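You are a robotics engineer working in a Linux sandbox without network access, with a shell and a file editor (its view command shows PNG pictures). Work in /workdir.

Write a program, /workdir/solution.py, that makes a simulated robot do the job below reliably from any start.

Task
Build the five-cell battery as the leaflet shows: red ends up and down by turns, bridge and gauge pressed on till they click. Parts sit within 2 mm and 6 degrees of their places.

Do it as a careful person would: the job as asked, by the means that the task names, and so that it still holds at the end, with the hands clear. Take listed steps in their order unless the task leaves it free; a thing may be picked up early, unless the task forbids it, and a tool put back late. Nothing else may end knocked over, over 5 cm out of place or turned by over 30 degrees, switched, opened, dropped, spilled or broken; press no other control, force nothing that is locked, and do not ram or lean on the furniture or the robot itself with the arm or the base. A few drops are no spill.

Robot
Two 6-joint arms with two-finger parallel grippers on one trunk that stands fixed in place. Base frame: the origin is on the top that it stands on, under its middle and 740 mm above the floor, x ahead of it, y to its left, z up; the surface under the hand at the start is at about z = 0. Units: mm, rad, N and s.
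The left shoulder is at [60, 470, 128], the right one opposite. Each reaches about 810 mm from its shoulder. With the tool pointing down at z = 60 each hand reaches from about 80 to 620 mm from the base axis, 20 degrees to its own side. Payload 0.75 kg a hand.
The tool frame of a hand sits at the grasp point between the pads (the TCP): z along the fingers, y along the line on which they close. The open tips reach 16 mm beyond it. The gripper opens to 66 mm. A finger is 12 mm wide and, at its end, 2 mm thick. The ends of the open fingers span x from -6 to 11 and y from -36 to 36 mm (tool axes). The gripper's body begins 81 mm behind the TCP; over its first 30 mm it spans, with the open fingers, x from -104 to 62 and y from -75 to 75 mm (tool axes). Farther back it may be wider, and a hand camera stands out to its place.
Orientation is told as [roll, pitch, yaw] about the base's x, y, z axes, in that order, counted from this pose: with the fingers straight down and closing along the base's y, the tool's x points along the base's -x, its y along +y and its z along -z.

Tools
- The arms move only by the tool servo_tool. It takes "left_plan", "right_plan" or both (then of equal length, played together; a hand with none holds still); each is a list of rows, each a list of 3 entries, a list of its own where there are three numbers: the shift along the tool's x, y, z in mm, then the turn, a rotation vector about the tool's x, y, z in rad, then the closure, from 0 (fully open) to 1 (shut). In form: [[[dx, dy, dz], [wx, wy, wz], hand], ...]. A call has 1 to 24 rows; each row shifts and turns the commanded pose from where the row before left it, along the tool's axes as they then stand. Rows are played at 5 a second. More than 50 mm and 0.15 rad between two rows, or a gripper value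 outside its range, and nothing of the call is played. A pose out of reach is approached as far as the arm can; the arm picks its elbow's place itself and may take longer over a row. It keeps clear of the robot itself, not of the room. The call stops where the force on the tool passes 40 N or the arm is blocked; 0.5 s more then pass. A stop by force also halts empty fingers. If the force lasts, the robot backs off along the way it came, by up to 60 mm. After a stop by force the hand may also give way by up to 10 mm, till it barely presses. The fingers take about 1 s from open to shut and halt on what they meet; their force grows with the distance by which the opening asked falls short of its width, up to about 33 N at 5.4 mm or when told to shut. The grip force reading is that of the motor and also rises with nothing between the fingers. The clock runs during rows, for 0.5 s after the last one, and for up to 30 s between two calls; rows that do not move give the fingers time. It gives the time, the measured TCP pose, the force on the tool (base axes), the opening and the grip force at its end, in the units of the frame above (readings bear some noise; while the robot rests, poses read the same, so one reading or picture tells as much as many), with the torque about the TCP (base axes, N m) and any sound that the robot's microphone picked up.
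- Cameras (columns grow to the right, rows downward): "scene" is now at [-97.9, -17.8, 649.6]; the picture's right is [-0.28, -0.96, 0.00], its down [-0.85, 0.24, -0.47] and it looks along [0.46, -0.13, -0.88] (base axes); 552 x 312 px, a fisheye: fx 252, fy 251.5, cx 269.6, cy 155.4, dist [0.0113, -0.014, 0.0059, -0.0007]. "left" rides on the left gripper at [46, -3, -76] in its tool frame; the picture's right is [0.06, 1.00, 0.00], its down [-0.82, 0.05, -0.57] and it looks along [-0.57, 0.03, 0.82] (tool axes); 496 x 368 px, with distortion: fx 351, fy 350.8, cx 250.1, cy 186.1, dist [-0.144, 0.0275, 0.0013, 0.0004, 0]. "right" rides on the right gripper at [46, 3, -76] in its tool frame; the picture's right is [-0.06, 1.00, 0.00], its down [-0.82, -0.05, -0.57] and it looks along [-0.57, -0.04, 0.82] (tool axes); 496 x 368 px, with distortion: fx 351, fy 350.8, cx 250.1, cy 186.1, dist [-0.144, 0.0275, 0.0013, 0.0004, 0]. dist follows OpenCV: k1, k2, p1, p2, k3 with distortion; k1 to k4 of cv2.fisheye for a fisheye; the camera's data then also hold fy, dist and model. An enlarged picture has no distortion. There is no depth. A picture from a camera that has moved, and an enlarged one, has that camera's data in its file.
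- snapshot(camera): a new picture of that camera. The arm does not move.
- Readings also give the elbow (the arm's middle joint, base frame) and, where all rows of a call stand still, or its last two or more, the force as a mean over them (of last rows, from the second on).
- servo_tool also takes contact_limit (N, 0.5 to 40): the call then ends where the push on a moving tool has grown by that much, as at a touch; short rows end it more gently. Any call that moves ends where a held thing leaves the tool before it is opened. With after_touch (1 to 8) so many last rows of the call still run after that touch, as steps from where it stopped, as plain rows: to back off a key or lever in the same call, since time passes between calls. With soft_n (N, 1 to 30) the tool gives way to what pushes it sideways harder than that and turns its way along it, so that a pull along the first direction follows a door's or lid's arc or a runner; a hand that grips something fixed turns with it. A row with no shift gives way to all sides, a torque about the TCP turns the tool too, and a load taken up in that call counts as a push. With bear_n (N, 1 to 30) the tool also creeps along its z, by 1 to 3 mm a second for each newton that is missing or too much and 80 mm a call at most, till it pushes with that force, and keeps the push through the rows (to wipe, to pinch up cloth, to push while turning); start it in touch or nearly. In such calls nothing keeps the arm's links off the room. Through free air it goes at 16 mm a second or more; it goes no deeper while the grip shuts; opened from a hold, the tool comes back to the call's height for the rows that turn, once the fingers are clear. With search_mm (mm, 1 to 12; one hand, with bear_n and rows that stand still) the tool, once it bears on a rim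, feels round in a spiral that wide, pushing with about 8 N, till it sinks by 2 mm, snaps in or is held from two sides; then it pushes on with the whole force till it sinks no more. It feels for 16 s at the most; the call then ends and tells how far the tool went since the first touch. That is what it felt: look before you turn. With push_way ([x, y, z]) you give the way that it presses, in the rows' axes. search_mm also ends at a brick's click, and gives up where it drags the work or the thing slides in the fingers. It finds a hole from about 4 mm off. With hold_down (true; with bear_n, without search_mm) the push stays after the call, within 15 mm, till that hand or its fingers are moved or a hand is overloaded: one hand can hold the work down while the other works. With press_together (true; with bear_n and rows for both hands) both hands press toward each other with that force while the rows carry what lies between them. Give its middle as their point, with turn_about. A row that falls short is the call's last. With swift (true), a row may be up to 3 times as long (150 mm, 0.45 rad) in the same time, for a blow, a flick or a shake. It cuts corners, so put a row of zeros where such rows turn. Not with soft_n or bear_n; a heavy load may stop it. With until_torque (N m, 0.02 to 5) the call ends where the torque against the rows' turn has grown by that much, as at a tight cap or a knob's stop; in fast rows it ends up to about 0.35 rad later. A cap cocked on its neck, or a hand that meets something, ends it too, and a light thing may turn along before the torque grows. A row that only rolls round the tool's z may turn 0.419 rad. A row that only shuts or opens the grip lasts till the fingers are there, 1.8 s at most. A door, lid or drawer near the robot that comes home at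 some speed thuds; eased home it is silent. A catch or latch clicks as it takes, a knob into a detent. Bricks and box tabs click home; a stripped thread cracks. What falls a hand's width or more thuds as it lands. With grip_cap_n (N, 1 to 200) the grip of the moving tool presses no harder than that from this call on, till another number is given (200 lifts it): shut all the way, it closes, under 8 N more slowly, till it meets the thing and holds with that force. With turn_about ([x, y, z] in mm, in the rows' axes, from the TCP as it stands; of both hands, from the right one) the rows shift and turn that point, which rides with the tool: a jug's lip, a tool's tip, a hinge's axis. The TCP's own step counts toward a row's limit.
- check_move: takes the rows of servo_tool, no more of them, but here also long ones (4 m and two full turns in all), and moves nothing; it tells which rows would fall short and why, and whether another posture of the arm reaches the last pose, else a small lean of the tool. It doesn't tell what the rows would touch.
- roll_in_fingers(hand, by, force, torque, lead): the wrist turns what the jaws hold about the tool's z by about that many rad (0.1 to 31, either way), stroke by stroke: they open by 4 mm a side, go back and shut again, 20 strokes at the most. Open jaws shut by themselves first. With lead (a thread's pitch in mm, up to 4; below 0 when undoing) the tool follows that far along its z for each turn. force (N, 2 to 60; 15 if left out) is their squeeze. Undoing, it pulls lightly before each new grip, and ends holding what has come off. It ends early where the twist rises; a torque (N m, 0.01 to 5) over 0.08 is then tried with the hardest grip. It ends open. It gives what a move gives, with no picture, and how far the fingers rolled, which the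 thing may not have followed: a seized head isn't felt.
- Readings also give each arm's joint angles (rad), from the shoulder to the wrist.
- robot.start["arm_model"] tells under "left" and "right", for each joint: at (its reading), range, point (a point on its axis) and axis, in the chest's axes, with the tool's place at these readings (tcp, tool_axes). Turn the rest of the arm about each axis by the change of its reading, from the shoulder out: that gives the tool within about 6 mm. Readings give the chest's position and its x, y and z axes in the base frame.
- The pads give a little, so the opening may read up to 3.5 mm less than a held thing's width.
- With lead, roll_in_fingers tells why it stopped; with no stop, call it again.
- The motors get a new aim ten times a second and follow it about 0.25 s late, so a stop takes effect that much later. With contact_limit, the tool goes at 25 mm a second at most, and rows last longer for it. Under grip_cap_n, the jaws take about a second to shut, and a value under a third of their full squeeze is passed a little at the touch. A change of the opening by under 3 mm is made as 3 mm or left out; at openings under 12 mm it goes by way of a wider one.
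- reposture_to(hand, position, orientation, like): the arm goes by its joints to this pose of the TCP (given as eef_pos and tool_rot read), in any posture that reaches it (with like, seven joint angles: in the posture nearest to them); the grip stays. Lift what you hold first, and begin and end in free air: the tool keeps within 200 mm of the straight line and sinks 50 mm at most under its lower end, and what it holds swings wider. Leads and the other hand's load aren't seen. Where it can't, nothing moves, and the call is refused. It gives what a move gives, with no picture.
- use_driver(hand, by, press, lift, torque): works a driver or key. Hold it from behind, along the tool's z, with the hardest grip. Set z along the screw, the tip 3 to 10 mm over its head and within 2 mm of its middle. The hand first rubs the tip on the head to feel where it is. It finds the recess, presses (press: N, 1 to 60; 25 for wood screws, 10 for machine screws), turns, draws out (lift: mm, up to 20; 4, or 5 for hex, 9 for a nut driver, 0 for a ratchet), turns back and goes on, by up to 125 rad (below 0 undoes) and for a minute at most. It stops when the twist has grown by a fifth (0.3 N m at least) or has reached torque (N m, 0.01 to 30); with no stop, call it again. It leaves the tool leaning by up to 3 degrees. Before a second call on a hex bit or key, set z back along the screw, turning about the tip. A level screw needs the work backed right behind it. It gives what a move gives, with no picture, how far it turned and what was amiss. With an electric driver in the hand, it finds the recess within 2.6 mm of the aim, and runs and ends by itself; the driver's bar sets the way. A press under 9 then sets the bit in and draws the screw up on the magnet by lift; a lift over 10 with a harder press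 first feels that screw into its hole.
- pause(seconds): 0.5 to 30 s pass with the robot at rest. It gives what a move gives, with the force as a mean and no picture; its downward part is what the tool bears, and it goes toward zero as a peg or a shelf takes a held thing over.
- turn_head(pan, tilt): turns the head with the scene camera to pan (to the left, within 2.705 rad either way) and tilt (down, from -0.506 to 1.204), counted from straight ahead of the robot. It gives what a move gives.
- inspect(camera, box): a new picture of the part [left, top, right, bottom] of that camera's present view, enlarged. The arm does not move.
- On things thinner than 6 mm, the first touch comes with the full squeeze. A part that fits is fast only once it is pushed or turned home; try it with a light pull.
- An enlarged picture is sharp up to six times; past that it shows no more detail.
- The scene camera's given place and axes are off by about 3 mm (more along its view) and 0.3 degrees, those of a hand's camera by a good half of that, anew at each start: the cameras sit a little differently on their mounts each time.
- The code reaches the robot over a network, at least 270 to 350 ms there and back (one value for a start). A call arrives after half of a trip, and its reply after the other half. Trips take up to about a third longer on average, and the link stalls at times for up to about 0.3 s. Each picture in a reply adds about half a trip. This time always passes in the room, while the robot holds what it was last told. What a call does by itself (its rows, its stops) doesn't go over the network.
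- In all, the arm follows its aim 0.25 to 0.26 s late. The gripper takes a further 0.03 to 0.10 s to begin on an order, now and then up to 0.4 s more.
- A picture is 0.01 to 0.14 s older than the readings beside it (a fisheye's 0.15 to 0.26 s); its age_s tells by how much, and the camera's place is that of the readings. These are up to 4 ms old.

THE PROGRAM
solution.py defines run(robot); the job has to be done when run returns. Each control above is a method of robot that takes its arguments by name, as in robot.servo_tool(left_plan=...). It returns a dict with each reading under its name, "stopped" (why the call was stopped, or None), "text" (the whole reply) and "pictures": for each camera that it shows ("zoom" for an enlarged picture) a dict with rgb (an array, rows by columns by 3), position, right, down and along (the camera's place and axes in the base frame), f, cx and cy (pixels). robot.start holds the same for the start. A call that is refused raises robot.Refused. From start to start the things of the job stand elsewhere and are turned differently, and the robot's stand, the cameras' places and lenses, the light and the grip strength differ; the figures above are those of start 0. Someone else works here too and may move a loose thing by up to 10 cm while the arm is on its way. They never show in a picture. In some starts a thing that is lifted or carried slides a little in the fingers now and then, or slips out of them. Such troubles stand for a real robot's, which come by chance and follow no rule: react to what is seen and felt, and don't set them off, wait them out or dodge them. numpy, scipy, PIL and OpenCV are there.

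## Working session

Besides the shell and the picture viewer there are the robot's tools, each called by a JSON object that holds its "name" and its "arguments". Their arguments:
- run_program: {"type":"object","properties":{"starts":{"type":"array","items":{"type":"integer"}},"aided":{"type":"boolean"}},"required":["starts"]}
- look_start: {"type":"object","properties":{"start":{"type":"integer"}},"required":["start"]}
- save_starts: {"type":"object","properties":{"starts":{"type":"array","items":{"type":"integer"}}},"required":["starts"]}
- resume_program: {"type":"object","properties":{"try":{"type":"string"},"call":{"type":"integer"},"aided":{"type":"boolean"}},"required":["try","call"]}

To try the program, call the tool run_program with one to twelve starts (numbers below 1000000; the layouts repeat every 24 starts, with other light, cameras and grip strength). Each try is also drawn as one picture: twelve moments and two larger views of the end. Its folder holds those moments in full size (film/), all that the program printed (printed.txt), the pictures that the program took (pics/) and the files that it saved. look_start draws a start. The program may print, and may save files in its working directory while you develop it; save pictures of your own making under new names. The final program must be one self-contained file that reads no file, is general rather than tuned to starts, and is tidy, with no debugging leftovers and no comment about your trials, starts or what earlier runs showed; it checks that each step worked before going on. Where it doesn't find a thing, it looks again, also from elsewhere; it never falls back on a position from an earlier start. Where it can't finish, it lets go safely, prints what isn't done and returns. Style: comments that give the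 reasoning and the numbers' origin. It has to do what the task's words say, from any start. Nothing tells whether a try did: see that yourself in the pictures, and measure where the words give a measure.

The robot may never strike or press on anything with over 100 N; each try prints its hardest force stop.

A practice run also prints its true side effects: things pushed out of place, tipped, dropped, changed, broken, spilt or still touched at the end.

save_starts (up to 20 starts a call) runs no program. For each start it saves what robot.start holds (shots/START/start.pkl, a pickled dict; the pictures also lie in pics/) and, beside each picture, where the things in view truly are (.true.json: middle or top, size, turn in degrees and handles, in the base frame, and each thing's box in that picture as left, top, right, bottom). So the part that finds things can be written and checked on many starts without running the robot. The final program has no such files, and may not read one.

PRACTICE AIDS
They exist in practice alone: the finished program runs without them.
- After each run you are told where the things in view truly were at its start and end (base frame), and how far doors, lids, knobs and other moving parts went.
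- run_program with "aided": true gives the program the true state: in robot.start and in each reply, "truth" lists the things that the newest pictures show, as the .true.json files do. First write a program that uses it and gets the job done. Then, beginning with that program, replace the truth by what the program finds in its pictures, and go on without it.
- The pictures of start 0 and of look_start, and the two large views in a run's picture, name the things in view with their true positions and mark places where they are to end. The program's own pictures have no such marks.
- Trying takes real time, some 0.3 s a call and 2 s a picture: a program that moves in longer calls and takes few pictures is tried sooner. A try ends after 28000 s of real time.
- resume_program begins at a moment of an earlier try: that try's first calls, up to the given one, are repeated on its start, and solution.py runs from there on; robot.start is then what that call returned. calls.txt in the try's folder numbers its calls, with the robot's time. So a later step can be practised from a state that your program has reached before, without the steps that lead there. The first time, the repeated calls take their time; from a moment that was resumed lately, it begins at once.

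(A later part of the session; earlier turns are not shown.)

{"name": "run_program", "arguments": {"starts": [9,7,13,0]}}

```text
start 9: the program ran to its end; ended at 563 s after 380 calls; force stops 0; side effects: none; picture: runs/019_start9/film.png
truly, at the start (base frame, mm): cell holder middle [282.0, -190.0, 39.0], turned -91.0 degrees; green protection card middle [223.0, -351.0, 25.0], turned -88.0 degrees; purple lithium cell middle [258.0, 10.0, 39.0], turned -92.0 degrees; purple lithium cell middle [259.0, 60.0, 39.0], turned -92.0 degrees; purple lithium cell middle [313.0, -17.0, 39.0], turned -92.0 degrees; purple lithium cell middle [315.0, 33.0, 39.0], turned -92.0 degrees; purple lithium cell middle [256.0, -40.0, 39.0], turned -92.0 degrees; orange cell spacer middle [287.0, -389.0, 11.0], turned -88.0 degrees; orange contact bridge middle [350.0, -386.0, 18.0], turned -88.0 degrees; charge gauge module middle [225.0, -508.0, 9.0], turned -167.0 degrees; blue workshop t-shirt middle [328.0, 307.0, 44.0], its own corners (two of the hem, then the upper outer ends) [[422.0, 316.0, 4.0], [318.0, 288.0, 2.0], [409.0, 436.0, 12.0], [397.0, 248.0, 1.0]], the middle of its top edge [218.0, 340.0, 4.0], 12% lying open; lamp test box middle [485.0, 735.0, 48.0], turned -90.0 degrees; yellow test lead middle [305.0, 739.0, 3.0]; pack parts board middle [292.0, -388.0, 10.0], turned -88.0 degrees; battery leaflet middle [545.0, -284.0, 133.0], turned -101.0 degrees; blue test lead middle [230.0, 739.0, 3.0]
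truly, at the end (base frame, mm): cell holder middle [284.0, -189.0, 39.0], turned -91.0 degrees; green protection card middle [261.0, -188.0, 25.0], turned -91.0 degrees; orange cell spacer middle [292.0, -189.0, 53.0], turned -91.0 degrees; orange contact bridge middle [292.0, -189.0, 83.0], turned -91.0 degrees; charge gauge module middle [292.0, -189.0, 94.0], turned -91.0 degrees; blue workshop t-shirt middle [328.0, 307.0, 44.0], its own corners (two of the hem, then the upper outer ends) [[422.0, 316.0, 4.0], [318.0, 288.0, 2.0], [409.0, 436.0, 12.0], [397.0, 248.0, 1.0]], the middle of its top edge [218.0, 340.0, 4.0], 12% lying open; pack parts board middle [290.0, -388.0, 10.0], turned -88.0 degrees; lamp test box middle [485.0, 735.0, 48.0], turned -90.0 degrees; yellow test lead middle [305.0, 739.0, 3.0]; battery leaflet middle [545.0, -284.0, 133.0], turned -101.0 degrees; blue test lead middle [230.0, 739.0, 3.0]; yellow banana plug middle [325.0, 840.0, 6.0], turned -1.0 degrees; yellow banana plug middle [285.0, 840.0, 6.0], turned -2.0 degrees; blue banana plug middle [250.0, 840.0, 6.0], turned -176.0 degrees

start 7: the program ran to its end; ended at 764 s after 567 calls; force stops 0; side effects: none; picture: runs/019_start7/film.png
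truly, at the start (base frame, mm): cell holder middle [272.0, -172.0, 39.0], turned -145.0 degrees; green protection card middle [234.0, -366.0, 25.0], turned -92.0 degrees; purple lithium cell middle [258.0, 10.0, 39.0], turned -90.0 degrees; purple lithium cell middle [258.0, 60.0, 39.0], turned -90.0 degrees; purple lithium cell middle [314.0, -15.0, 39.0], turned -90.0 degrees; purple lithium cell middle [314.0, 35.0, 39.0], turned -90.0 degrees; purple lithium cell middle [258.0, -40.0, 39.0], turned -90.0 degrees; orange cell spacer middle [295.0, -407.0, 11.0], turned -92.0 degrees; orange contact bridge middle [358.0, -409.0, 18.0], turned -92.0 degrees; charge gauge module middle [204.0, -507.0, 12.0], turned 101.0 degrees; cell rack board middle [286.0, 10.0, 11.0], turned -90.0 degrees; battery leaflet middle [544.0, -115.0, 133.0], turned -100.0 degrees; pack parts board middle [300.0, -408.0, 10.0], turned -92.0 degrees; blue workshop t-shirt middle [328.0, 307.0, 44.0], its own corners (two of the hem, then the upper outer ends) [[422.0, 316.0, 4.0], [318.0, 288.0, 2.0], [409.0, 436.0, 12.0], [397.0, 248.0, 1.0]], the middle of its top edge [218.0, 340.0, 4.0], 12% lying open
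truly, at the end (base frame, mm): cell holder middle [274.0, -172.0, 39.0], turned -144.0 degrees; green protection card middle [261.0, -154.0, 25.0], turned -144.0 degrees; purple lithium cell middle [279.0, -179.0, 39.0], turned -114.0 degrees; purple lithium cell middle [259.0, -193.0, 39.0], turned -132.0 degrees; purple lithium cell middle [240.0, -207.0, 39.0], turned -113.0 degrees; purple lithium cell middle [298.0, -165.0, 39.0], turned -114.0 degrees; purple lithium cell middle [318.0, -151.0, 39.0], turned -113.0 degrees; orange cell spacer middle [279.0, -179.0, 53.0], turned -144.0 degrees; orange contact bridge middle [279.0, -179.0, 83.0], turned -144.0 degrees; charge gauge module middle [279.0, -179.0, 97.0], turned -143.0 degrees; blue workshop t-shirt middle [328.0, 307.0, 44.0], its own corners (two of the hem, then the upper outer ends) [[422.0, 316.0, 4.0], [318.0, 288.0, 2.0], [409.0, 436.0, 12.0], [397.0, 248.0, 1.0]], the middle of its top edge [218.0, 340.0, 4.0], 12% lying open; pack parts board middle [297.0, -407.0, 10.0], turned -92.0 degrees; yellow test lead middle [305.0, 739.0, 3.0]; lamp test box middle [485.0, 735.0, 48.0], turned -90.0 degrees; blue test lead middle [230.0, 739.0, 3.0]
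553s Taking stock anew: not all is in its place after the gauge.
577s Taking stock anew: the gauge is not where it was.
649s Taking stock anew: the gauge has to be gripped in another way.
661s Taking stock anew: no grip reaches the gauge.
676s Taking stock anew: no grip reaches the gauge.
739s Taking stock anew: the gauge has to be gripped in another way.
748s Taking stock anew: no grip reaches the gauge.

start 13: the program ran to its end; ended at 984 s after 702 calls; force stops 0; side effects: none; picture: runs/019_start13/film.png
truly, at the start (base frame, mm): cell holder middle [292.0, -199.0, 39.0], turned -6.0 degrees; green protection card middle [222.0, -360.0, 25.0], turned -88.0 degrees; purple lithium cell middle [229.0, -6.0, 15.0], turned 5.0 degrees; purple lithium cell middle [261.0, 49.0, 39.0], turned -87.0 degrees; purple lithium cell middle [320.0, -23.0, 39.0], turned -87.0 degrees; purple lithium cell middle [318.0, 27.0, 39.0], turned -87.0 degrees; purple lithium cell middle [244.0, -75.0, 15.0], turned -146.0 degrees; orange cell spacer middle [285.0, -399.0, 11.0], turned -88.0 degrees; orange contact bridge middle [348.0, -397.0, 18.0], turned -88.0 degrees; charge gauge module middle [227.0, -470.0, 15.0], turned -114.0 degrees; cell rack board middle [291.0, 0.0, 11.0], turned -87.0 degrees; pack parts board middle [290.0, -399.0, 10.0], turned -88.0 degrees; battery leaflet middle [546.0, -163.0, 133.0], turned -83.0 degrees; blue workshop t-shirt middle [328.0, 307.0, 44.0], its own corners (two of the hem, then the upper outer ends) [[422.0, 316.0, 4.0], [318.0, 288.0, 2.0], [409.0, 436.0, 12.0], [397.0, 248.0, 1.0]], the middle of its top edge [218.0, 340.0, 4.0], 12% lying open
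truly, at the end (base frame, mm): cell holder middle [300.0, -204.0, 39.0], turned -4.0 degrees; green protection card middle [298.0, -227.0, 25.0], turned -4.0 degrees; purple lithium cell middle [277.0, -194.0, 39.0], turned -176.0 degrees; purple lithium cell middle [253.0, -193.0, 39.0], turned -139.0 degrees; purple lithium cell middle [325.0, -198.0, 39.0], turned 142.0 degrees; purple lithium cell middle [300.0, -196.0, 39.0], turned -61.0 degrees; orange cell spacer middle [300.0, -196.0, 53.0], turned 176.0 degrees; orange contact bridge middle [301.0, -196.0, 83.0], turned -4.0 degrees; charge gauge module middle [301.0, -196.0, 94.0], turned -4.0 degrees; blue workshop t-shirt middle [328.0, 307.0, 44.0], its own corners (two of the hem, then the upper outer ends) [[422.0, 316.0, 4.0], [318.0, 288.0, 2.0], [409.0, 436.0, 12.0], [397.0, 248.0, 1.0]], the middle of its top edge [218.0, 340.0, 4.0], 12% lying open; pack parts board middle [285.0, -399.0, 10.0], turned -89.0 degrees; yellow test lead middle [305.0, 739.0, 3.0]; lamp test box middle [485.0, 735.0, 48.0], turned -90.0 degrees; blue test lead middle [230.0, 739.0, 3.0]; battery leaflet middle [546.0, -163.0, 133.0], turned -83.0 degrees
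512s Taking stock anew: a cell, red end down, in socket 2 does not go in.
651s Taking stock anew: a cell, red end down, in socket 2 does not go in.
671s Taking stock anew: the holder is not where it was.
728s Taking stock anew: not all is in its place after a cell, red end down, in socket 2.
856s Taking stock anew: not all is in its place after the spacer.

start 0: the program ran to its end; ended at 616 s after 432 calls; force stops 0; side effects: none; picture: runs/019_start0/film.png
truly, at the start (base frame, mm): cell holder middle [273.0, -145.0, 39.0], turned -166.0 degrees; green protection card middle [220.0, -411.0, 25.0], turned -75.0 degrees; purple lithium cell middle [262.0, 10.0, 39.0], turned -90.0 degrees; purple lithium cell middle [262.0, 60.0, 39.0], turned -90.0 degrees; purple lithium cell middle [318.0, -15.0, 39.0], turned -90.0 degrees; purple lithium cell middle [318.0, 35.0, 39.0], turned -90.0 degrees; purple lithium cell middle [157.0, -45.0, 9.0], turned -171.0 degrees; orange cell spacer middle [290.0, -433.0, 11.0], turned -75.0 degrees; orange contact bridge middle [361.0, -400.0, 18.0], turned 88.0 degrees; charge gauge module middle [212.0, -490.0, 13.0], turned -4.0 degrees; pack parts board middle [295.0, -432.0, 10.0], turned -75.0 degrees; blue workshop t-shirt middle [328.0, 307.0, 44.0], its own corners (two of the hem, then the upper outer ends) [[422.0, 316.0, 4.0], [318.0, 288.0, 2.0], [409.0, 436.0, 12.0], [397.0, 248.0, 1.0]], the middle of its top edge [218.0, 340.0, 4.0], 12% lying open; battery leaflet middle [542.0, -226.0, 133.0], turned -89.0 degrees; lamp test box middle [485.0, 735.0, 48.0], turned -90.0 degrees; yellow test lead middle [305.0, 739.0, 3.0]; blue test lead middle [230.0, 739.0, 3.0]
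truly, at the end (base frame, mm): cell holder middle [275.0, -142.0, 39.0], turned -167.0 degrees; green protection card middle [270.0, -120.0, 25.0], turned -167.0 degrees; orange cell spacer middle [277.0, -150.0, 53.0], turned 13.0 degrees; orange contact bridge middle [277.0, -150.0, 83.0], turned -167.0 degrees; charge gauge module middle [277.0, -150.0, 94.0], turned 13.0 degrees; pack parts board middle [293.0, -432.0, 10.0], turned -75.0 degrees; blue workshop t-shirt middle [328.0, 307.0, 44.0], its own corners (two of the hem, then the upper outer ends) [[422.0, 316.0, 4.0], [318.0, 288.0, 2.0], [409.0, 436.0, 12.0], [397.0, 248.0, 1.0]], the middle of its top edge [218.0, 340.0, 4.0], 12% lying open; lamp test box middle [485.0, 735.0, 48.0], turned -90.0 degrees; yellow test lead middle [305.0, 739.0, 3.0]; battery leaflet middle [542.0, -226.0, 133.0], turned -89.0 degrees; blue test lead middle [230.0, 739.0, 3.0]; yellow banana plug middle [325.0, 840.0, 6.0], turned -1.0 degrees
```

```bash
cd /workdir; for d in runs/019_start*; do echo == $d; grep -E "DO (pick|put_down|press|set_aside|calibrate)|TROUBLE|TEXT|NOTE|END|Error" $d/log.txt | cut -c1-170; done
```

```text
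== runs/019_start0
1s c18 DO calibrate
47s c29 DO pick card@[ 221. -408.   25.] up[-0.01 -0.01  1.  ] cost 3.5 skew 0 w1.6 at [ 0.  0. 10.] dir [ 0.  0. -1.]
90s c56 NOTE height 0.76
96s c61 NOTE seat error [ 0.09 -0.57  0.66  0.    0.01  0.  ]
96s c61 DO pick cell@[315. -16.  38.] up[-0.01  0.    1.  ] cost 3.4 skew 0 w18 at [-0.  0. 16.] dir [-0.  0. -1.]
141s c91 NOTE height 0.89
147s c96 NOTE seat error [ 1.05 -0.69  1.28  0.    0.    1.05]
147s c96 DO pick cell@[259.   9.  38.] up[-0.01  0.01  1.  ] cost 3.3 skew 0 w18 at [-0.  0. 16.] dir [-0.  0. -1.]
191s c126 NOTE height 0.96
197s c131 NOTE seat error [ 0.37  0.21  0.37  0.   -0.02  1.57]
197s c157 DO pick cell@[154. -44.   9.] up[ 0.14 -0.99  0.01] cost 12.2 skew 0 w18 at [-0. -4. 27.] dir [-0. -1. -0.]
229s c190 DO put_down @[ 220. -270.    9.] up[-1.  0.  0.]
259s c201 DO pick cell@[ 221. -267.   10.] up[-1.   -0.02  0.01] cost 7.9 skew 0 w18 at [-0. -2. 17.] dir [-0.  -0.6 -0.8]
308s c230 NOTE height 0.61
314s c235 NOTE seat error [ 1.27 -0.27  2.02  0.01  0.   -1.56]
314s c235 DO pick cell@[315.  34.  38.] up[ 0.03 -0.   -1.  ] cost 3.8 skew 0 w18 at [ -0.   0. -16.] dir [-0.  0.  1.]
366s c265 NOTE height 1.68
373s c270 NOTE seat error [ 1.18  0.68 -2.04 -0.    0.01 -1.83]
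373s c270 DO pick cell@[257.  59.  38.] up[ 0.01 -0.01 -1.  ] cost 3.7 skew 0 w18 at [ -0.  -0. -16.] dir [-0. -0.  1.]
418s c298 NOTE height 2.51
438s c314 NOTE height 2.35
445s c319 NOTE seat error [ 0.94  0.61 -2.7   0.    0.   -1.05]
445s c319 DO pick spacer@[ 283. -431.   11.] up[0.03 0.   1.  ] cost 5.0 skew 0 w28 at [ 0.  0. -2.] dir [-0.  0. -1.]
494s c350 NOTE height 0.28
500s c355 NOTE seat error [-0.54 -0.4   1.28  0.02 -0.02 -3.14]
500s c355 DO pick bridge@[ 354. -399.   12.] up[ 0.01 -0.01  1.  ] cost 4.6 skew 0 w32 at [ 0.  0. -4.] dir [ 0.  0. -1.]
541s c380 NOTE height -0.52
549s c384 TEXT servo_tool ['heard: snap']
554s c389 NOTE seat error [-0.67 -0.67 -1.18 -0.01  0.    0.01]
554s c391 DO pick gauge@[ 203. -487.   13.] up[-0.21 -0.03  0.98] cost 5.6 skew 0 w17.8 at [ 1. -0.  1.] dir [ 0.34 -0.   -0.94]
588s c413 NOTE height 4.78
602s c424 NOTE height 1.53
606s c426 TEXT servo_tool ['heard: snap']
611s c431 NOTE seat error [ 0.57  0.02  0.86 -0.01 -0.02 -0.01]
616s c432 END real 743.33 cpu 70.39
== runs/019_start13
4s c21 DO calibrate
54s c31 DO pick card@[ 223. -354.   26.] up[ 0.03 -0.03  1.  ] cost 3.5 skew 0 w1.6 at [ 0.  0. 10.] dir [ 0.  0. -1.]
93s c57 NOTE height 0.40
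99s c62 NOTE seat error [ 0.87 -0.54 -0.27  0.03 -0.01  0.  ]
99s c62 DO pick cell@[317. -18.  38.] up[-0.01 -0.    1.  ] cost 3.4 skew 0 w18 at [-0. -0. 16.] dir [-0. -0. -1.]
140s c90 NOTE height 2.03
146s c95 NOTE seat error [-0.74  0.39  2.24  0.01  0.   -1.05]
146s c95 DO pick cell@[240. -68.  15.] up[ 0.57 -0.82 -0.01] cost 9.6 skew 0 w18 at [-2. -3. 18.] dir [-0.4  -0.69 -0.6 ]
193s c119 NOTE height 17.35
206s c130 NOTE height 14.76
219s c141 NOTE height 18.18
241s c158 NOTE height -1.61
248s c163 NOTE seat error [-0.26  0.34  0.44  0.02  0.01 -2.62]
248s c163 DO pick cell@[224.  -1.  15.] up[ 0.07 -1.    0.  ] cost 13.0 skew 0 w18 at [ 1. -4. -0.] dir [ 0.26 -0.97 -0.  ]
276s c174 DO put_down @[ 140. -110.    9.] up[-0.87 -0.5   0.  ]
295s c185 DO pick cell@[ 141. -108.    9.] up[-0.86 -0.5   0.01] cost 8.2 skew 0 w18 at [ 1. -2. 17.] dir [ 0.16 -0.58 -0.8 ]
334s c209 NOTE height 20.35
342s c217 NOTE height 19.63
354s c227 NOTE height 21.04
374s c243 NOTE height 1.32
380s c248 NOTE seat error [-1.56  0.05  2.79  0.    0.01  1.32]
380s c248 DO pick cell@[255.  55.  38.] up[ 0.01 -0.01 -1.  ] cost 3.7 skew 0 w18 at [ -0.  -0. -16.] dir [-0. -0.  1.]
426s c276 NOTE height 4.78
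445s c291 NOTE height 4.75
464s c306 NOTE height 4.28
474s c315 NOTE height 23.60
493s c330 NOTE height 4.04
512s c345 NOTE height 4.03
512s c345 TROUBLE Taking stock anew: a cell, red end down, in socket 2 does not go in.
552s c379 NOTE height 3.41
570s c393 NOTE height 2.95
589s c408 NOTE height 3.13
610s c424 NOTE height 3.11
630s c440 NOTE height 2.87
651s c456 NOTE height 2.82
651s c456 TROUBLE Taking stock anew: a cell, red end down, in socket 2 does not go in.
659s c473 DO calibrate
671s c476 TROUBLE Taking stock anew: the holder is not where it was.
700s c500 NOTE height 22.32
721s c516 NOTE height 1.48
728s c521 NOTE seat error [-0.78 -0.83 -2.76  0.01  0.01  2.09]
728s c521 TROUBLE Taking stock anew: not all is in its place after a cell, red end down, in socket 2.
736s c537 DO pick cell@[311.  32.  39.] up[ 0.01 -0.   -1.  ] cost 4.6 skew 0 w18 at [ -0.  -0. -16.] dir [-0. -0.  1.]
796s c566 NOTE height 1.91
802s c571 NOTE seat error [-0.33 -0.17 -2.47 -0.01 -0.02  2.89]
802s c571 DO pick spacer@[ 269. -394.   13.] up[ 0.02 -0.    1.  ] cost 4.3 skew 0 w28 at [ 0.  0. -2.] dir [ 0.  0. -1.]
850s c602 NOTE height 0.77
856s c607 NOTE seat error [-0.8  -0.22  2.53  0.02 -0.01  3.14]
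856s c607 TROUBLE Taking stock anew: not all is in its place after the spacer.
865s c623 DO pick bridge@[ 334. -393.   13.] up[0.01 0.   1.  ] cost 4.3 skew 0 w32 at [ 0.  0. -4.] dir [ 0.  0. -1.]
906s c646 NOTE height 2.20
913s c649 TEXT servo_tool ['heard: snap']
918s c654 NOTE seat error [ 0.54 -0.31  0.99  0.01  0.   -0.  ]
918s c660 DO pick gauge@[ 213. -467.   15.] up[ 0.02 -0.01  1.  ] cost 4.8 skew 0 w34 at [-0. -0. -0.] dir [-0. -0. -1.]
954s c682 NOTE height 3.63
968s c694 NOTE height 0.69
972s c696 TEXT servo_tool ['heard: snap']
978s c701 NOTE seat error [-0.08 -0.21  0.89 -0.03  0.01 -0.  ]
983s c702 END real 1237.69 cpu 108.51
== runs/019_start7
4s c24 DO calibrate
54s c34 DO pick card@[ 235. -366.   26.] up[ 0.03 -0.03  1.  ] cost 3.4 skew 0 w1.6 at [ 0.  0. 10.] dir [ 0.  0. -1.]
95s c61 NOTE height 1.95
101s c66 NOTE seat error [-0.79 -0.62  1.19 -0.    0.02  0.  ]
101s c66 DO pick cell@[258. -41.  38.] up[-0.01 -0.    1.  ] cost 3.3 skew 0 w18 at [-0. -0. 16.] dir [-0. -0. -1.]
144s c95 NOTE height 1.19
150s c100 NOTE seat error [ 0.39 -0.06  1.57  0.    0.    1.84]
150s c100 DO pick cell@[258.   9.  38.] up[-0.01  0.01  1.  ] cost 3.3 skew 0 w18 at [-0. -0. 16.] dir [-0. -0. -1.]
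192s c129 NOTE height 2.23
198s c134 NOTE seat error [ 0.4   0.07  0.93 -0.01 -0.01  1.82]
198s c134 DO pick cell@[313. -16.  38.] up[-0.01  0.    1.  ] cost 3.3 skew 0 w18 at [-0.  0. 16.] dir [-0.  0. -1.]
240s c163 NOTE height 1.50
247s c168 NOTE seat error [ 0.48 -0.42  1.1  -0.   -0.    1.05]
247s c168 DO pick cell@[314.  35.  38.] up[ 0.02 -0.01 -1.  ] cost 3.6 skew 0 w18 at [ -0.  -0. -16.] dir [-0. -0.  1.]
291s c196 NOTE height 2.18
298s c201 NOTE seat error [ 0.18  0.32 -2.01 -0.    0.   -1.57]
298s c201 DO pick cell@[257.  60.  38.] up[ 0.   -0.01 -1.  ] cost 3.6 skew 0 w18 at [ -0.  -0. -16.] dir [-0. -0.  1.]
342s c229 NOTE height 2.59
363s c245 NOTE height 2.19
369s c250 NOTE seat error [ 0.37  0.15 -3.07 -0.    0.01 -0.78]
369s c250 DO pick spacer@[ 295. -410.   10.] up[0.01 0.01 1.  ] cost 5.0 skew 0 w28 at [ 0.  0. -2.] dir [ 0.  0. -1.]
413s c280 NOTE height 1.86
420s c285 NOTE seat error [ 0.44  0.15  1.59 -0.01  0.01  3.14]
420s c285 DO pick bridge@[ 357. -411.   13.] up[0.02 0.   1.  ] cost 4.4 skew 0 w32 at [ 0.  0. -4.] dir [ 0.  0. -1.]
452s c307 NOTE height 0.98
458s c310 TEXT servo_tool ['heard: snap']
463s c315 NOTE seat error [-0.11  0.06 -0.15 -0.   -0.   -0.  ]
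463s c325 DO pick gauge@[ 200. -510.   14.] up[-0.08  0.26  0.96] cost 6.4 skew 0 w34 at [0. 1. 1.] dir [ 0.    0.34 -0.94]
501s c346 NOTE height 7.98
513s c356 NOTE height 5.56
526s c366 NOTE height 5.22
539s c377 NOTE height 1.89
553s c386 NOTE seat error [-0.37  1.45  1.6   0.    0.02 -0.  ]
553s c386 TROUBLE Taking stock anew: not all is in its place after the gauge.
560s c396 DO pick gauge@[ 336. -205.   12.] up[ 0.56 -0.72  0.42] cost 8.3 skew 0 w34 at [-0. -1.  1.] dir [-0.  -0.6 -0.8]
577s c404 TROUBLE Taking stock anew: the gauge is not where it was.
600s c412 DO calibrate
624s c445 DO pick gauge@[ 323. -179.   19.] up[-0.75  0.66  0.06] cost 20.9 skew -0.2 w34 at [-0. -2.  1.] dir [-0.   -0.94  0.34]
649s c448 TROUBLE Taking stock anew: the gauge has to be gripped in another way.
661s c469 TROUBLE Taking stock anew: no grip reaches the gauge.
676s c483 TROUBLE Taking stock anew: no grip reaches the gauge.
688s c489 DO calibrate
712s c537 DO pick gauge@[ 317. -177.   19.] up[-0.72  0.68  0.15] cost 36.1 skew -0.2 w34 at [-0. -2.  1.] dir [-0.   -0.94  0.34]
739s c539 TROUBLE Taking stock anew: the gauge has to be gripped in another way.
748s c567 TROUBLE Taking stock anew: no grip reaches the gauge.
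748s c567 END real 918.74 cpu 122.04
== runs/019_start9
1s c18 DO calibrate
44s c28 DO pick card@[ 224. -356.   25.] up[ 0.03 -0.01  1.  ] cost 3.4 skew 0 w1.6 at [ 0.  0. 10.] dir [ 0.  0. -1.]
80s c53 NOTE height 0.96
86s c58 NOTE seat error [-0.56 -0.96  2.78  0.01  0.01 -0.  ]
86s c58 DO pick cell@[256. -44.  38.] up[-0.01  0.    1.  ] cost 3.3 skew 0 w18 at [-0. -0. 16.] dir [-0. -0. -1.]
130s c88 NOTE height 0.31
136s c93 NOTE seat error [-0.03 -0.03  0.32 -0.01 -0.02  1.84]
136s c93 DO pick cell@[313. -20.  38.] up[-0.02  0.01  1.  ] cost 3.3 skew 0 w18 at [-0.  0. 16.] dir [-0.  0. -1.]
173s c120 NOTE height 0.60
180s c125 NOTE seat error [-0.12 -0.68  0.58  0.   -0.    0.52]
180s c125 DO pick cell@[258.   7.  38.] up[-0.01  0.02  1.  ] cost 3.4 skew 0 w18 at [-0.  0. 16.] dir [-0.  0. -1.]
222s c155 NOTE height -0.02
228s c160 NOTE seat error [-0.08  0.3   0.09  0.01 -0.01  0.78]
228s c160 DO pick cell@[316.  32.  38.] up[ 0.02 -0.01 -1.  ] cost 3.7 skew 0 w18 at [  0.   0. -16.] dir [0. 0. 1.]
274s c189 NOTE height -0.17
281s c194 NOTE seat error [-0.39 -0.29 -0.16  0.01  0.01 -1.04]
281s c194 DO pick cell@[260.  58.  38.] up[ 0.02 -0.01 -1.  ] cost 3.7 skew 0 w18 at [ -0.  -0. -16.] dir [-0. -0.  1.]
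328s c224 NOTE height 0.24
334s c229 NOTE seat error [ 0.24  0.16 -0.33 -0.    0.01 -1.05]
334s c229 DO pick spacer@[ 289. -389.   11.] up[0.01 0.   1.  ] cost 5.1 skew 0 w28 at [ 0.  0. -2.] dir [ 0.  0. -1.]
378s c259 NOTE height 0.81
384s c264 NOTE seat error [-0.15  0.18  0.69 -0.   -0.01 -3.14]
384s c264 DO pick bridge@[ 352. -387.   13.] up[0.   0.01 1.  ] cost 4.1 skew 0 w32 at [ 0.  0. -4.] dir [ 0.  0. -1.]
419s c288 NOTE height 0.27
423s c290 TEXT servo_tool ['heard: snap']
428s c295 NOTE seat error [-0.3   0.07 -0.37 -0.   -0.    0.  ]
428s c302 DO pick gauge@[ 226. -508.   10.] up[ 0.24 -0.97  0.05] cost 14.1 skew 0 w17.4 at [-0. -2. -0.] dir [-0. -1. -0.]
450s c311 DO put_down @[ 140. -130.    9.] up[-0.87 -0.5   0.  ]
468s c321 DO pick gauge@[ 140. -129.    9.] up[-0.87 -0.5   0.01] cost 10.1 skew 0 w34 at [-0. -1.  1.] dir [-0.  -0.6 -0.8]
483s c328 DO put_down @[ 160. -210.    9.] up[0. 0. 1.]
504s c340 DO pick gauge@[ 161. -208.    9.] up[ 0.   -0.01  1.  ] cost 4.8 skew 0 w17.8 at [ 0.  0. -0.] dir [ 0.  0. -1.]
533s c360 NOTE height 5.82
546s c371 NOTE height 1.57
552s c374 TEXT servo_tool ['heard: snap']
557s c379 NOTE seat error [ 0.13  0.08  0.53  0.   -0.01 -3.14]
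563s c380 END real 655.48 cpu 63.11
```

```bash
cd /workdir; ls; wc -l src/*.py dev/*.py; cat mk.sh; ls runs | tail -20
```

```text
bak
dev
mk.sh
mont.py
pics
runs
shots
solution.py
src
start0
survey
tmp
    94 src/p1_geometry.py
   118 src/p2_shapes.py
    70 src/p3_models.py
   221 src/p4_vision.py
   177 src/p5_arm.py
   102 src/p6_filter.py
   224 src/p7_sight.py
   161 src/p8_plan.py
   401 src/p9_job.py
    21 dev/an1.py
    26 dev/an2.py
    24 dev/chk1.py
    12 dev/chk2.py
   186 dev/core0.py
    18 dev/dbg.py
   101 dev/dev.py
    33 dev/dims1.py
    60 dev/dims2.py
    23 dev/dims3.py
    69 dev/explib.py
    37 dev/fit1.py
    41 dev/fit2.py
    19 dev/fit3.py
    21 dev/fit4.py
    17 dev/grip1.py
     9 dev/kin0.py
    95 dev/layer.py
    25 dev/plan.py
    14 dev/reach.py
    22 dev/reach2.py
    28 dev/reach3.py
    12 dev/reach4.py
    23 dev/reach5.py
    19 dev/reach6.py
     8 dev/refit.py
    19 dev/shots.py
    11 dev/show.py
     9 dev/surv.py
    11 dev/t1.py
  2581 total
#!/bin/bash
# mk.sh [stop_at] [resume state] [experiment file]
cd /workdir
{ cat src/p*.py; echo; echo "DEV_PATIENCE=${PAT:-7}; STOP_AT=${1:-99}; RESUME='${2}'; TRACED=[n for n in ('calibrate','pick','put_down','insert','release','carry_out','press','withdraw','take_stock','set_aside','verify') if hasattr(Job,n)]"
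  if [ -n "$3" ]; then cat $3; else printf 'def EXPERIMENT(job):\n    job.build()\n'; fi
  cat dev/layer.py; } > solution.py
python -c "import ast;ast.parse(open('/workdir/solution.py').read())"; python -m pyflakes solution.py 2>/dev/null
010_start19
010_start20
010_start21
010_start22
010_start23
011_start5
012_start9
013_start9
014_start9
015_start13
015_start7
015_start8
015_start9
016_start9
017_start9
018_start9
019_start0
019_start13
019_start7
019_start9
```

```bash
cd /workdir; cat src/p1_geometry.py src/p2_shapes.py src/p3_models.py
```

```text
"""Build the five-cell battery with the right arm.

Every thing on the bench has a model made of boxes and cylinders. Its edges are fitted to the
pictures, and one Kalman filter turns these fits into the poses of the things and into the
errors of the arm's joints and of both cameras. Each part is looked at before it is gripped,
again in the fingers, and once more in its place. Units: mm, rad, N and s.
"""
import re
from collections import namedtuple
from itertools import groupby, product
from operator import itemgetter

import cv2
import numpy as np
from scipy.signal import fftconvolve
from scipy.sparse.csgraph import dijkstra
from scipy.spatial.transform import Rotation

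first = itemgetter(0)


class Trouble(Exception):
    """A step did not go as it should; the bench has to be looked over again."""


class Halted(Trouble):
    """The arm did not get to the end of a move."""


class Dropped(Trouble):
    """The part has left the fingers."""


# ---------------------------------------------------------------- poses, as 4 x 4 matrices

def frame(rotation=np.eye(3), origin=(0, 0, 0)):
    pose = np.eye(4)
    pose[:3, :3], pose[:3, 3] = rotation, origin
    return pose


def shift(x=0, y=0, z=0):
    return frame(origin=(x, y, z))


def turn(x=0, y=0, z=0):
    return frame(cv2.Rodrigues(np.array([x, y, z], float))[0])


def inv(pose):
    return frame(pose[:3, :3].T, -pose[:3, :3].T @ pose[:3, 3])


def apply(pose, points):
    return np.asarray(points, float) @ pose[:3, :3].T + pose[:3, 3]


def step(x):
    """The pose of a twist: three shifts, then a rotation vector."""
    return shift(*x[:3]) @ turn(*x[3:])


def twist(pose):
    return np.r_[pose[:3, 3], Rotation.from_matrix(pose[:3, :3]).as_rotvec()]


def adjoint(pose):
    """Carries a small twist from the axes of `pose` into those that `pose` is given in."""
    rotation = pose[:3, :3]
    return np.block([[rotation, np.cross(pose[:3, 3], rotation.T).T], [np.zeros((3, 3)), rotation]])


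def spread(sigmas, axes=np.eye(4)):
    """Covariance of a pose whose six errors are independent along `axes`, given in its own frame."""
    carry = adjoint(axes)
    return carry @ np.diag(np.square(sigmas)) @ carry.T


def level_at(pose, point):
    """The bench's axes at a point of a thing, in the thing's frame."""
    return inv(pose) @ frame(origin=apply(pose, point))


def lifted(pose, height):
    return shift(z=height) @ pose


def circle(count):
    return np.linspace(0, 2 * np.pi, count, endpoint=False)


BALL = np.array([way / np.linalg.norm(way) for way in np.array(list(product((-1, 0, 1), repeat=3))) if way.any()])


# ---------------------------------------------------------------- shapes

TABLE, BLACK, ORANGE, PURPLE, RED, GREEN, WOOD, GREY, METAL, PAPER = range(10)
EDGE_GAP = 1.5                      # between the points at which an edge is looked for


class Prism:
    """An upright box or cylinder in its thing's frame, less its holes.

    `rims` tells which of its lower and upper rim are sharp enough to measure by.
    """

    def __init__(self, paint, middle, half, z, corner=0., holes=(), rims=(True, True)):
        self.paint, self.z, self.corner, self.holes, self.sharp = paint, z, corner, holes, rims
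        self.middle, self.half = np.array(middle, float), np.array(half, float)
        self.round = corner >= max(half)

    def span(self, origin, rays):
        """Where each ray (a column) enters and leaves the prism, and through which faces."""
        a, b = (self.z[0] - origin[2]) / rays[2], (self.z[1] - origin[2]) / rays[2]
        enter, leave = np.minimum(a, b), np.maximum(a, b)
        face_in, face_out = np.zeros((2, len(a)), int)
        start = origin[:2] - self.middle
        if self.round:
            norm = rays[0] ** 2 + rays[1] ** 2
            nearest = -(start @ rays[:2]) / norm
            square = nearest ** 2 - (start @ start - self.corner ** 2) / norm
            chord = np.sqrt(np.maximum(square, 0))
            slabs = [(np.where(square > 0, nearest - chord, np.inf), nearest + chord)]
        else:
            ends = [((-h - s) / r, (h - s) / r) for h, s, r in zip(self.half, start, rays)]
            slabs = [(np.minimum(a, b), np.maximum(a, b)) for a, b in ends]
        for face, (a, b) in enumerate(slabs, 1):
            face_in[a > enter], face_out[b < leave] = face, face
            enter, leave = np.maximum(enter, a), np.minimum(leave, b)
        return enter, leave, face_in, face_out

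    def hit(self, origin, rays):
        enter, leave, face, _ = self.span(origin, rays)
        for k, hole in enumerate(self.holes, 1):
            a, b, _, wall = hole.span(origin, rays)
            inside = (a <= enter + 1e-6) & (b > enter)
            enter, face = np.where(inside, b, enter), np.where(inside, wall + 3 * k, face)
        return np.where((enter < leave - 1e-6) & (enter > 0), enter, np.inf), face

    def outline(self, gap):
        """Points round the prism's footprint, and its direction at each."""
        if self.round:
            angle = circle(max(12, int(2 * np.pi * self.corner / gap)))
            out = np.c_[np.cos(angle), np.sin(angle)]
            return self.middle + self.corner * out, out[:, ::-1] * [-1, 1]
        points, along = [], []
        for out in np.array([(1, 0), (-1, 0), (0, 1), (0, -1)]):
            length = self.half @ abs(out[::-1]) - max(self.corner, 0.4)
            for s in np.linspace(-length, length, max(2, int(2 * length / gap))):
                points.append(self.middle + out * self.half + s * out[::-1])
                along.append(out[::-1])
        return np.array(points), np.array(along)

    def rims(self):
        """Rows of a point on a sharp rim and the rim's direction there."""
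        points, along = self.outline(EDGE_GAP)
        flat = np.zeros(len(points))
        own = [np.c_[points, flat + z, along, flat] for z, sharp in zip(self.z, self.sharp) if sharp]
        return own + [rim for hole in self.holes for rim in hole.rims()]

    def uprights(self, eye):
        """The same for a box's upright edges, or for a cylinder's outline as seen from `eye`."""
        low, high = self.z
        if high - low < 3 or (self.corner > 1 and not self.round):
            return []
        if self.round:
            sight = eye[:2] - self.middle
            wide = np.arccos(min(1, self.corner / np.hypot(*sight)))
            angle = np.arctan2(sight[1], sight[0]) + np.array([wide, -wide])
            feet = self.middle + self.corner * np.c_[np.cos(angle), np.sin(angle)]
        else:
            feet = self.middle + (self.half - 0.3 * self.corner) * list(product((1, -1), repeat=2))
        heights = np.linspace(low + 1, high - 1, int((high - low) / EDGE_GAP))
        return [np.array([(*foot, z, 0, 0, 1) for foot in feet for z in heights])]

    def distance(self, points):
        """How far each point is from the prism, its holes filled; below 0 inside it."""
        side = abs(points[:, :2] - self.middle) - self.half + self.corner
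        side = np.hypot(*np.maximum(side, 0).T) + np.minimum(side.max(1), 0) - self.corner
        up = np.maximum(self.z[0] - points[:, 2], points[:, 2] - self.z[1])
        return np.hypot(np.maximum(side, 0), np.maximum(up, 0)) + np.minimum(np.maximum(side, up), 0)


def disc(paint, middle, radius, z, **more):
    return Prism(paint, middle, (radius, radius), z, radius, **more)


class Kind:
    """The model of a thing: its prisms, the colours that betray it and the ways it can rest.

    The rare ways are believed only where they fit a picture better by a tenth. `lean` is how far it
    may be from level as it rests: a loose part may lie over a board's edge.
    """

    def __init__(self, name, colours, prisms, rests=(np.eye(4),), rare=(), lean=0.15):
        self.name, self.colours, self.prisms, self.lean = name, colours, prisms, lean
        self.rests = [(rest, 1) for rest in rests] + [(rest, 0.9) for rest in rare]
        self.rims = np.vstack([rim for prism in prisms for rim in prism.rims()])
        low = np.min([[*(p.middle - p.half), p.z[0]] for p in prisms], 0)
        high = np.max([[*(p.middle + p.half), p.z[1]] for p in prisms], 0)
        self.corners = np.array(list(product(*zip(low, high))))
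        self.middle, self.half, self.radius = (low + high) / 2, (high - low) / 2, np.linalg.norm(high - low) / 2
        self.skin = np.array([(*point, z) for p in prisms for point in p.outline(6)[0]
                              for z in np.linspace(*p.z, 2 + int((p.z[1] - p.z[0]) / 12))])

    def edges(self, eye):
        return np.vstack([self.rims] + [edge for prism in self.prisms for edge in prism.uprights(eye)])

    def distance(self, points):
        return np.min([prism.distance(points) for prism in self.prisms], 0)


# ---------------------------------------------------------------- the things, as measured in close-ups

# In the finished battery all these frames are parallel: x along the row of cells, the card on the -y side.
SOCKETS = [(24 * k, 0) for k in range(-2, 3)]
POSTS = [(-72, 0), (72, 0)]
BASE_TOP = 6                        # of the two wooden boards and of the holder's plate
BEVEL = 0.7                         # their lower edges show this far above the table
LEVEL = 1e-3
UPPER_RIM, NO_RIM = (False, True), (False, False)
UPRIGHT, OVERTURNED = np.eye(4), turn(x=np.pi)
ON_ITS_SIDE = turn(x=np.pi / 2), turn(x=-np.pi / 2)

HOLDER = Kind("holder", [BLACK], [
    Prism(BLACK, (0, -8), (82, 30), (BEVEL, BASE_TOP), 5),
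    Prism(BLACK, (0, 0), (62, 14), (BASE_TOP, 26), 3,
          [disc(None, at, radius, z, rims=UPPER_RIM) for radius, z in ((11, (24.6, 26)), (9.5, (BASE_TOP, 24.6)))
           for at in SOCKETS]),
    *[disc(METAL, at, 5, (BASE_TOP, 6.3), rims=UPPER_RIM) for at in SOCKETS],
    *[disc(BLACK, at, 6.4, (BASE_TOP, 48.3)) for at in POSTS],
    *[disc(BLACK, at, 3.9, (48.3, 77), rims=NO_RIM) for at in POSTS],
    *[Prism(BLACK, (x, -28), (3.2, 4), (BASE_TOP, 24.6)) for x in (-28.25, 28.25)]],
    lean=LEVEL)
CARD = Kind("card", [GREEN, BLACK], [
    Prism(GREEN, (0, 0), (28, 0.8), (-19, 19)),
    Prism(BLACK, (-15.1, -1.8), (5.9, 1), (4, 12.3)),
    Prism(BLACK, (14.5, -2.9), (5.5, 2.1), (1, 11)),
    *[Prism(METAL, (x, -2.9), (2.6, 2.1), (-5.5, 0), 2, rims=NO_RIM) for x in (-6.7, 1.2)]],
    rare=ON_ITS_SIDE)
CELL = Kind("cell", [PURPLE, RED], [
    disc(PURPLE, (0, 0), 9, (-32.2, 19.9)),
    disc(RED, (0, 0), 9, (19.9, 32.1), rims=UPPER_RIM),
    disc(METAL, (0, 0), 4.6, (32.1, 32.3), rims=UPPER_RIM),
    disc(METAL, (0, 0), 6.8, (-32.3, -32.2), rims=(True, False))],
    (UPRIGHT, OVERTURNED, ON_ITS_SIDE[0]))
SPACER = Kind("spacer", [ORANGE], [
    Prism(ORANGE, (0, 0), (80, 14), (-4, 4), 4,
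          [disc(None, at, 10, (-4, 4)) for at in SOCKETS] + [disc(None, at, 4.5, (-4, 4)) for at in POSTS])])
BRIDGE = Kind("bridge", [ORANGE, RED], [
    Prism(ORANGE, (0, 0), (82, 16), (-6.6, 7), 4),
    Prism(ORANGE, (0, 0), (19.8, 11.6), (7, 12.2), 0, [Prism(None, (0, 0), (17.5, 9.4), (7, 12.2))]),
    *[disc(paint, (x, 0), 5.8, (7, 15.5)) for paint, x in ((RED, -52), (BLACK, 52))],
    *[disc(METAL, (x, 0), 2.4, (15.5, 15.7), rims=UPPER_RIM) for x in (-52, 52)]],
    rare=(OVERTURNED, *ON_ITS_SIDE))
GAUGE = Kind("gauge", [BLACK, GREEN], [
    Prism(BLACK, (0, 0), (17, 8.9), (-8.7, 8.7), 1),
    *[Prism(GREEN, (6.85 * k, 0), (2.75, 4.7), (8.7, 8.8), rims=UPPER_RIM) for k in (-1.5, -0.5, 0.5, 1.5)]],
    (UPRIGHT, ON_ITS_SIDE[0]), (OVERTURNED, turn(y=np.pi / 2)))
RACK = Kind("rack", [WOOD], [
    Prism(WOOD, (0, 0), (80, 65), (BEVEL, BASE_TOP)),
    *[Prism(GREY, (0, y), (xs[-1] + 16.5, 14), (BASE_TOP, 21.7), 4,
            [disc(None, (x, y), 10.2, (BASE_TOP, 21.7), rims=UPPER_RIM) for x in xs])
      for y, xs in ((-28, (-50, 0, 50)), (28, (-25, 25)))]],
    lean=LEVEL)
BOARD = Kind("parts board", [WOOD], [
    Prism(WOOD, (0, 0), (95, 85), (BEVEL, BASE_TOP)),
    *[Prism(GREY, (x, -67), (3.2, 4), (BASE_TOP, 20)) for x in (-68.3, -11.7)]],
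    lean=LEVEL)
# The leaflet is an A3 sheet on a stand. It is known by its large drawing of the battery from above.
LEAFLET = Kind("leaflet", [ORANGE, BLACK], [
    Prism(PAPER, (0, 148.5), (210, 148.5), (-3, 0)),
    Prism(BLACK, (101.5, 46), (92.5, 34), (0, 0.1), 6, rims=UPPER_RIM),
    Prism(ORANGE, (101.5, 55), (92.5, 18), (0.1, 0.2), 4, rims=UPPER_RIM),
    Prism(BLACK, (101.5, 55), (20, 11), (0.2, 0.3), rims=UPPER_RIM)],
    (turn(x=np.radians(62)),), lean=0.03)
ARM_BASE = [Kind("arm's base", [], [disc(BLACK, (60, -470), radius, (0, top))]) for radius, top in ((110, 18), (74, 80), (52, 150))]
KEEP_OUT = Kind("zone round the base", [], [disc(BLACK, (60, -470), 110, (-50, 87))])      # as check_move tells it
FIXTURES = ARM_BASE + [Kind("mast", [], [disc(GREY, (0, 0), 55, (0, 650))]),
                       Kind("wall", [], [Prism(PAPER, (300, -750), (600, 100), (0, 900))])]
```

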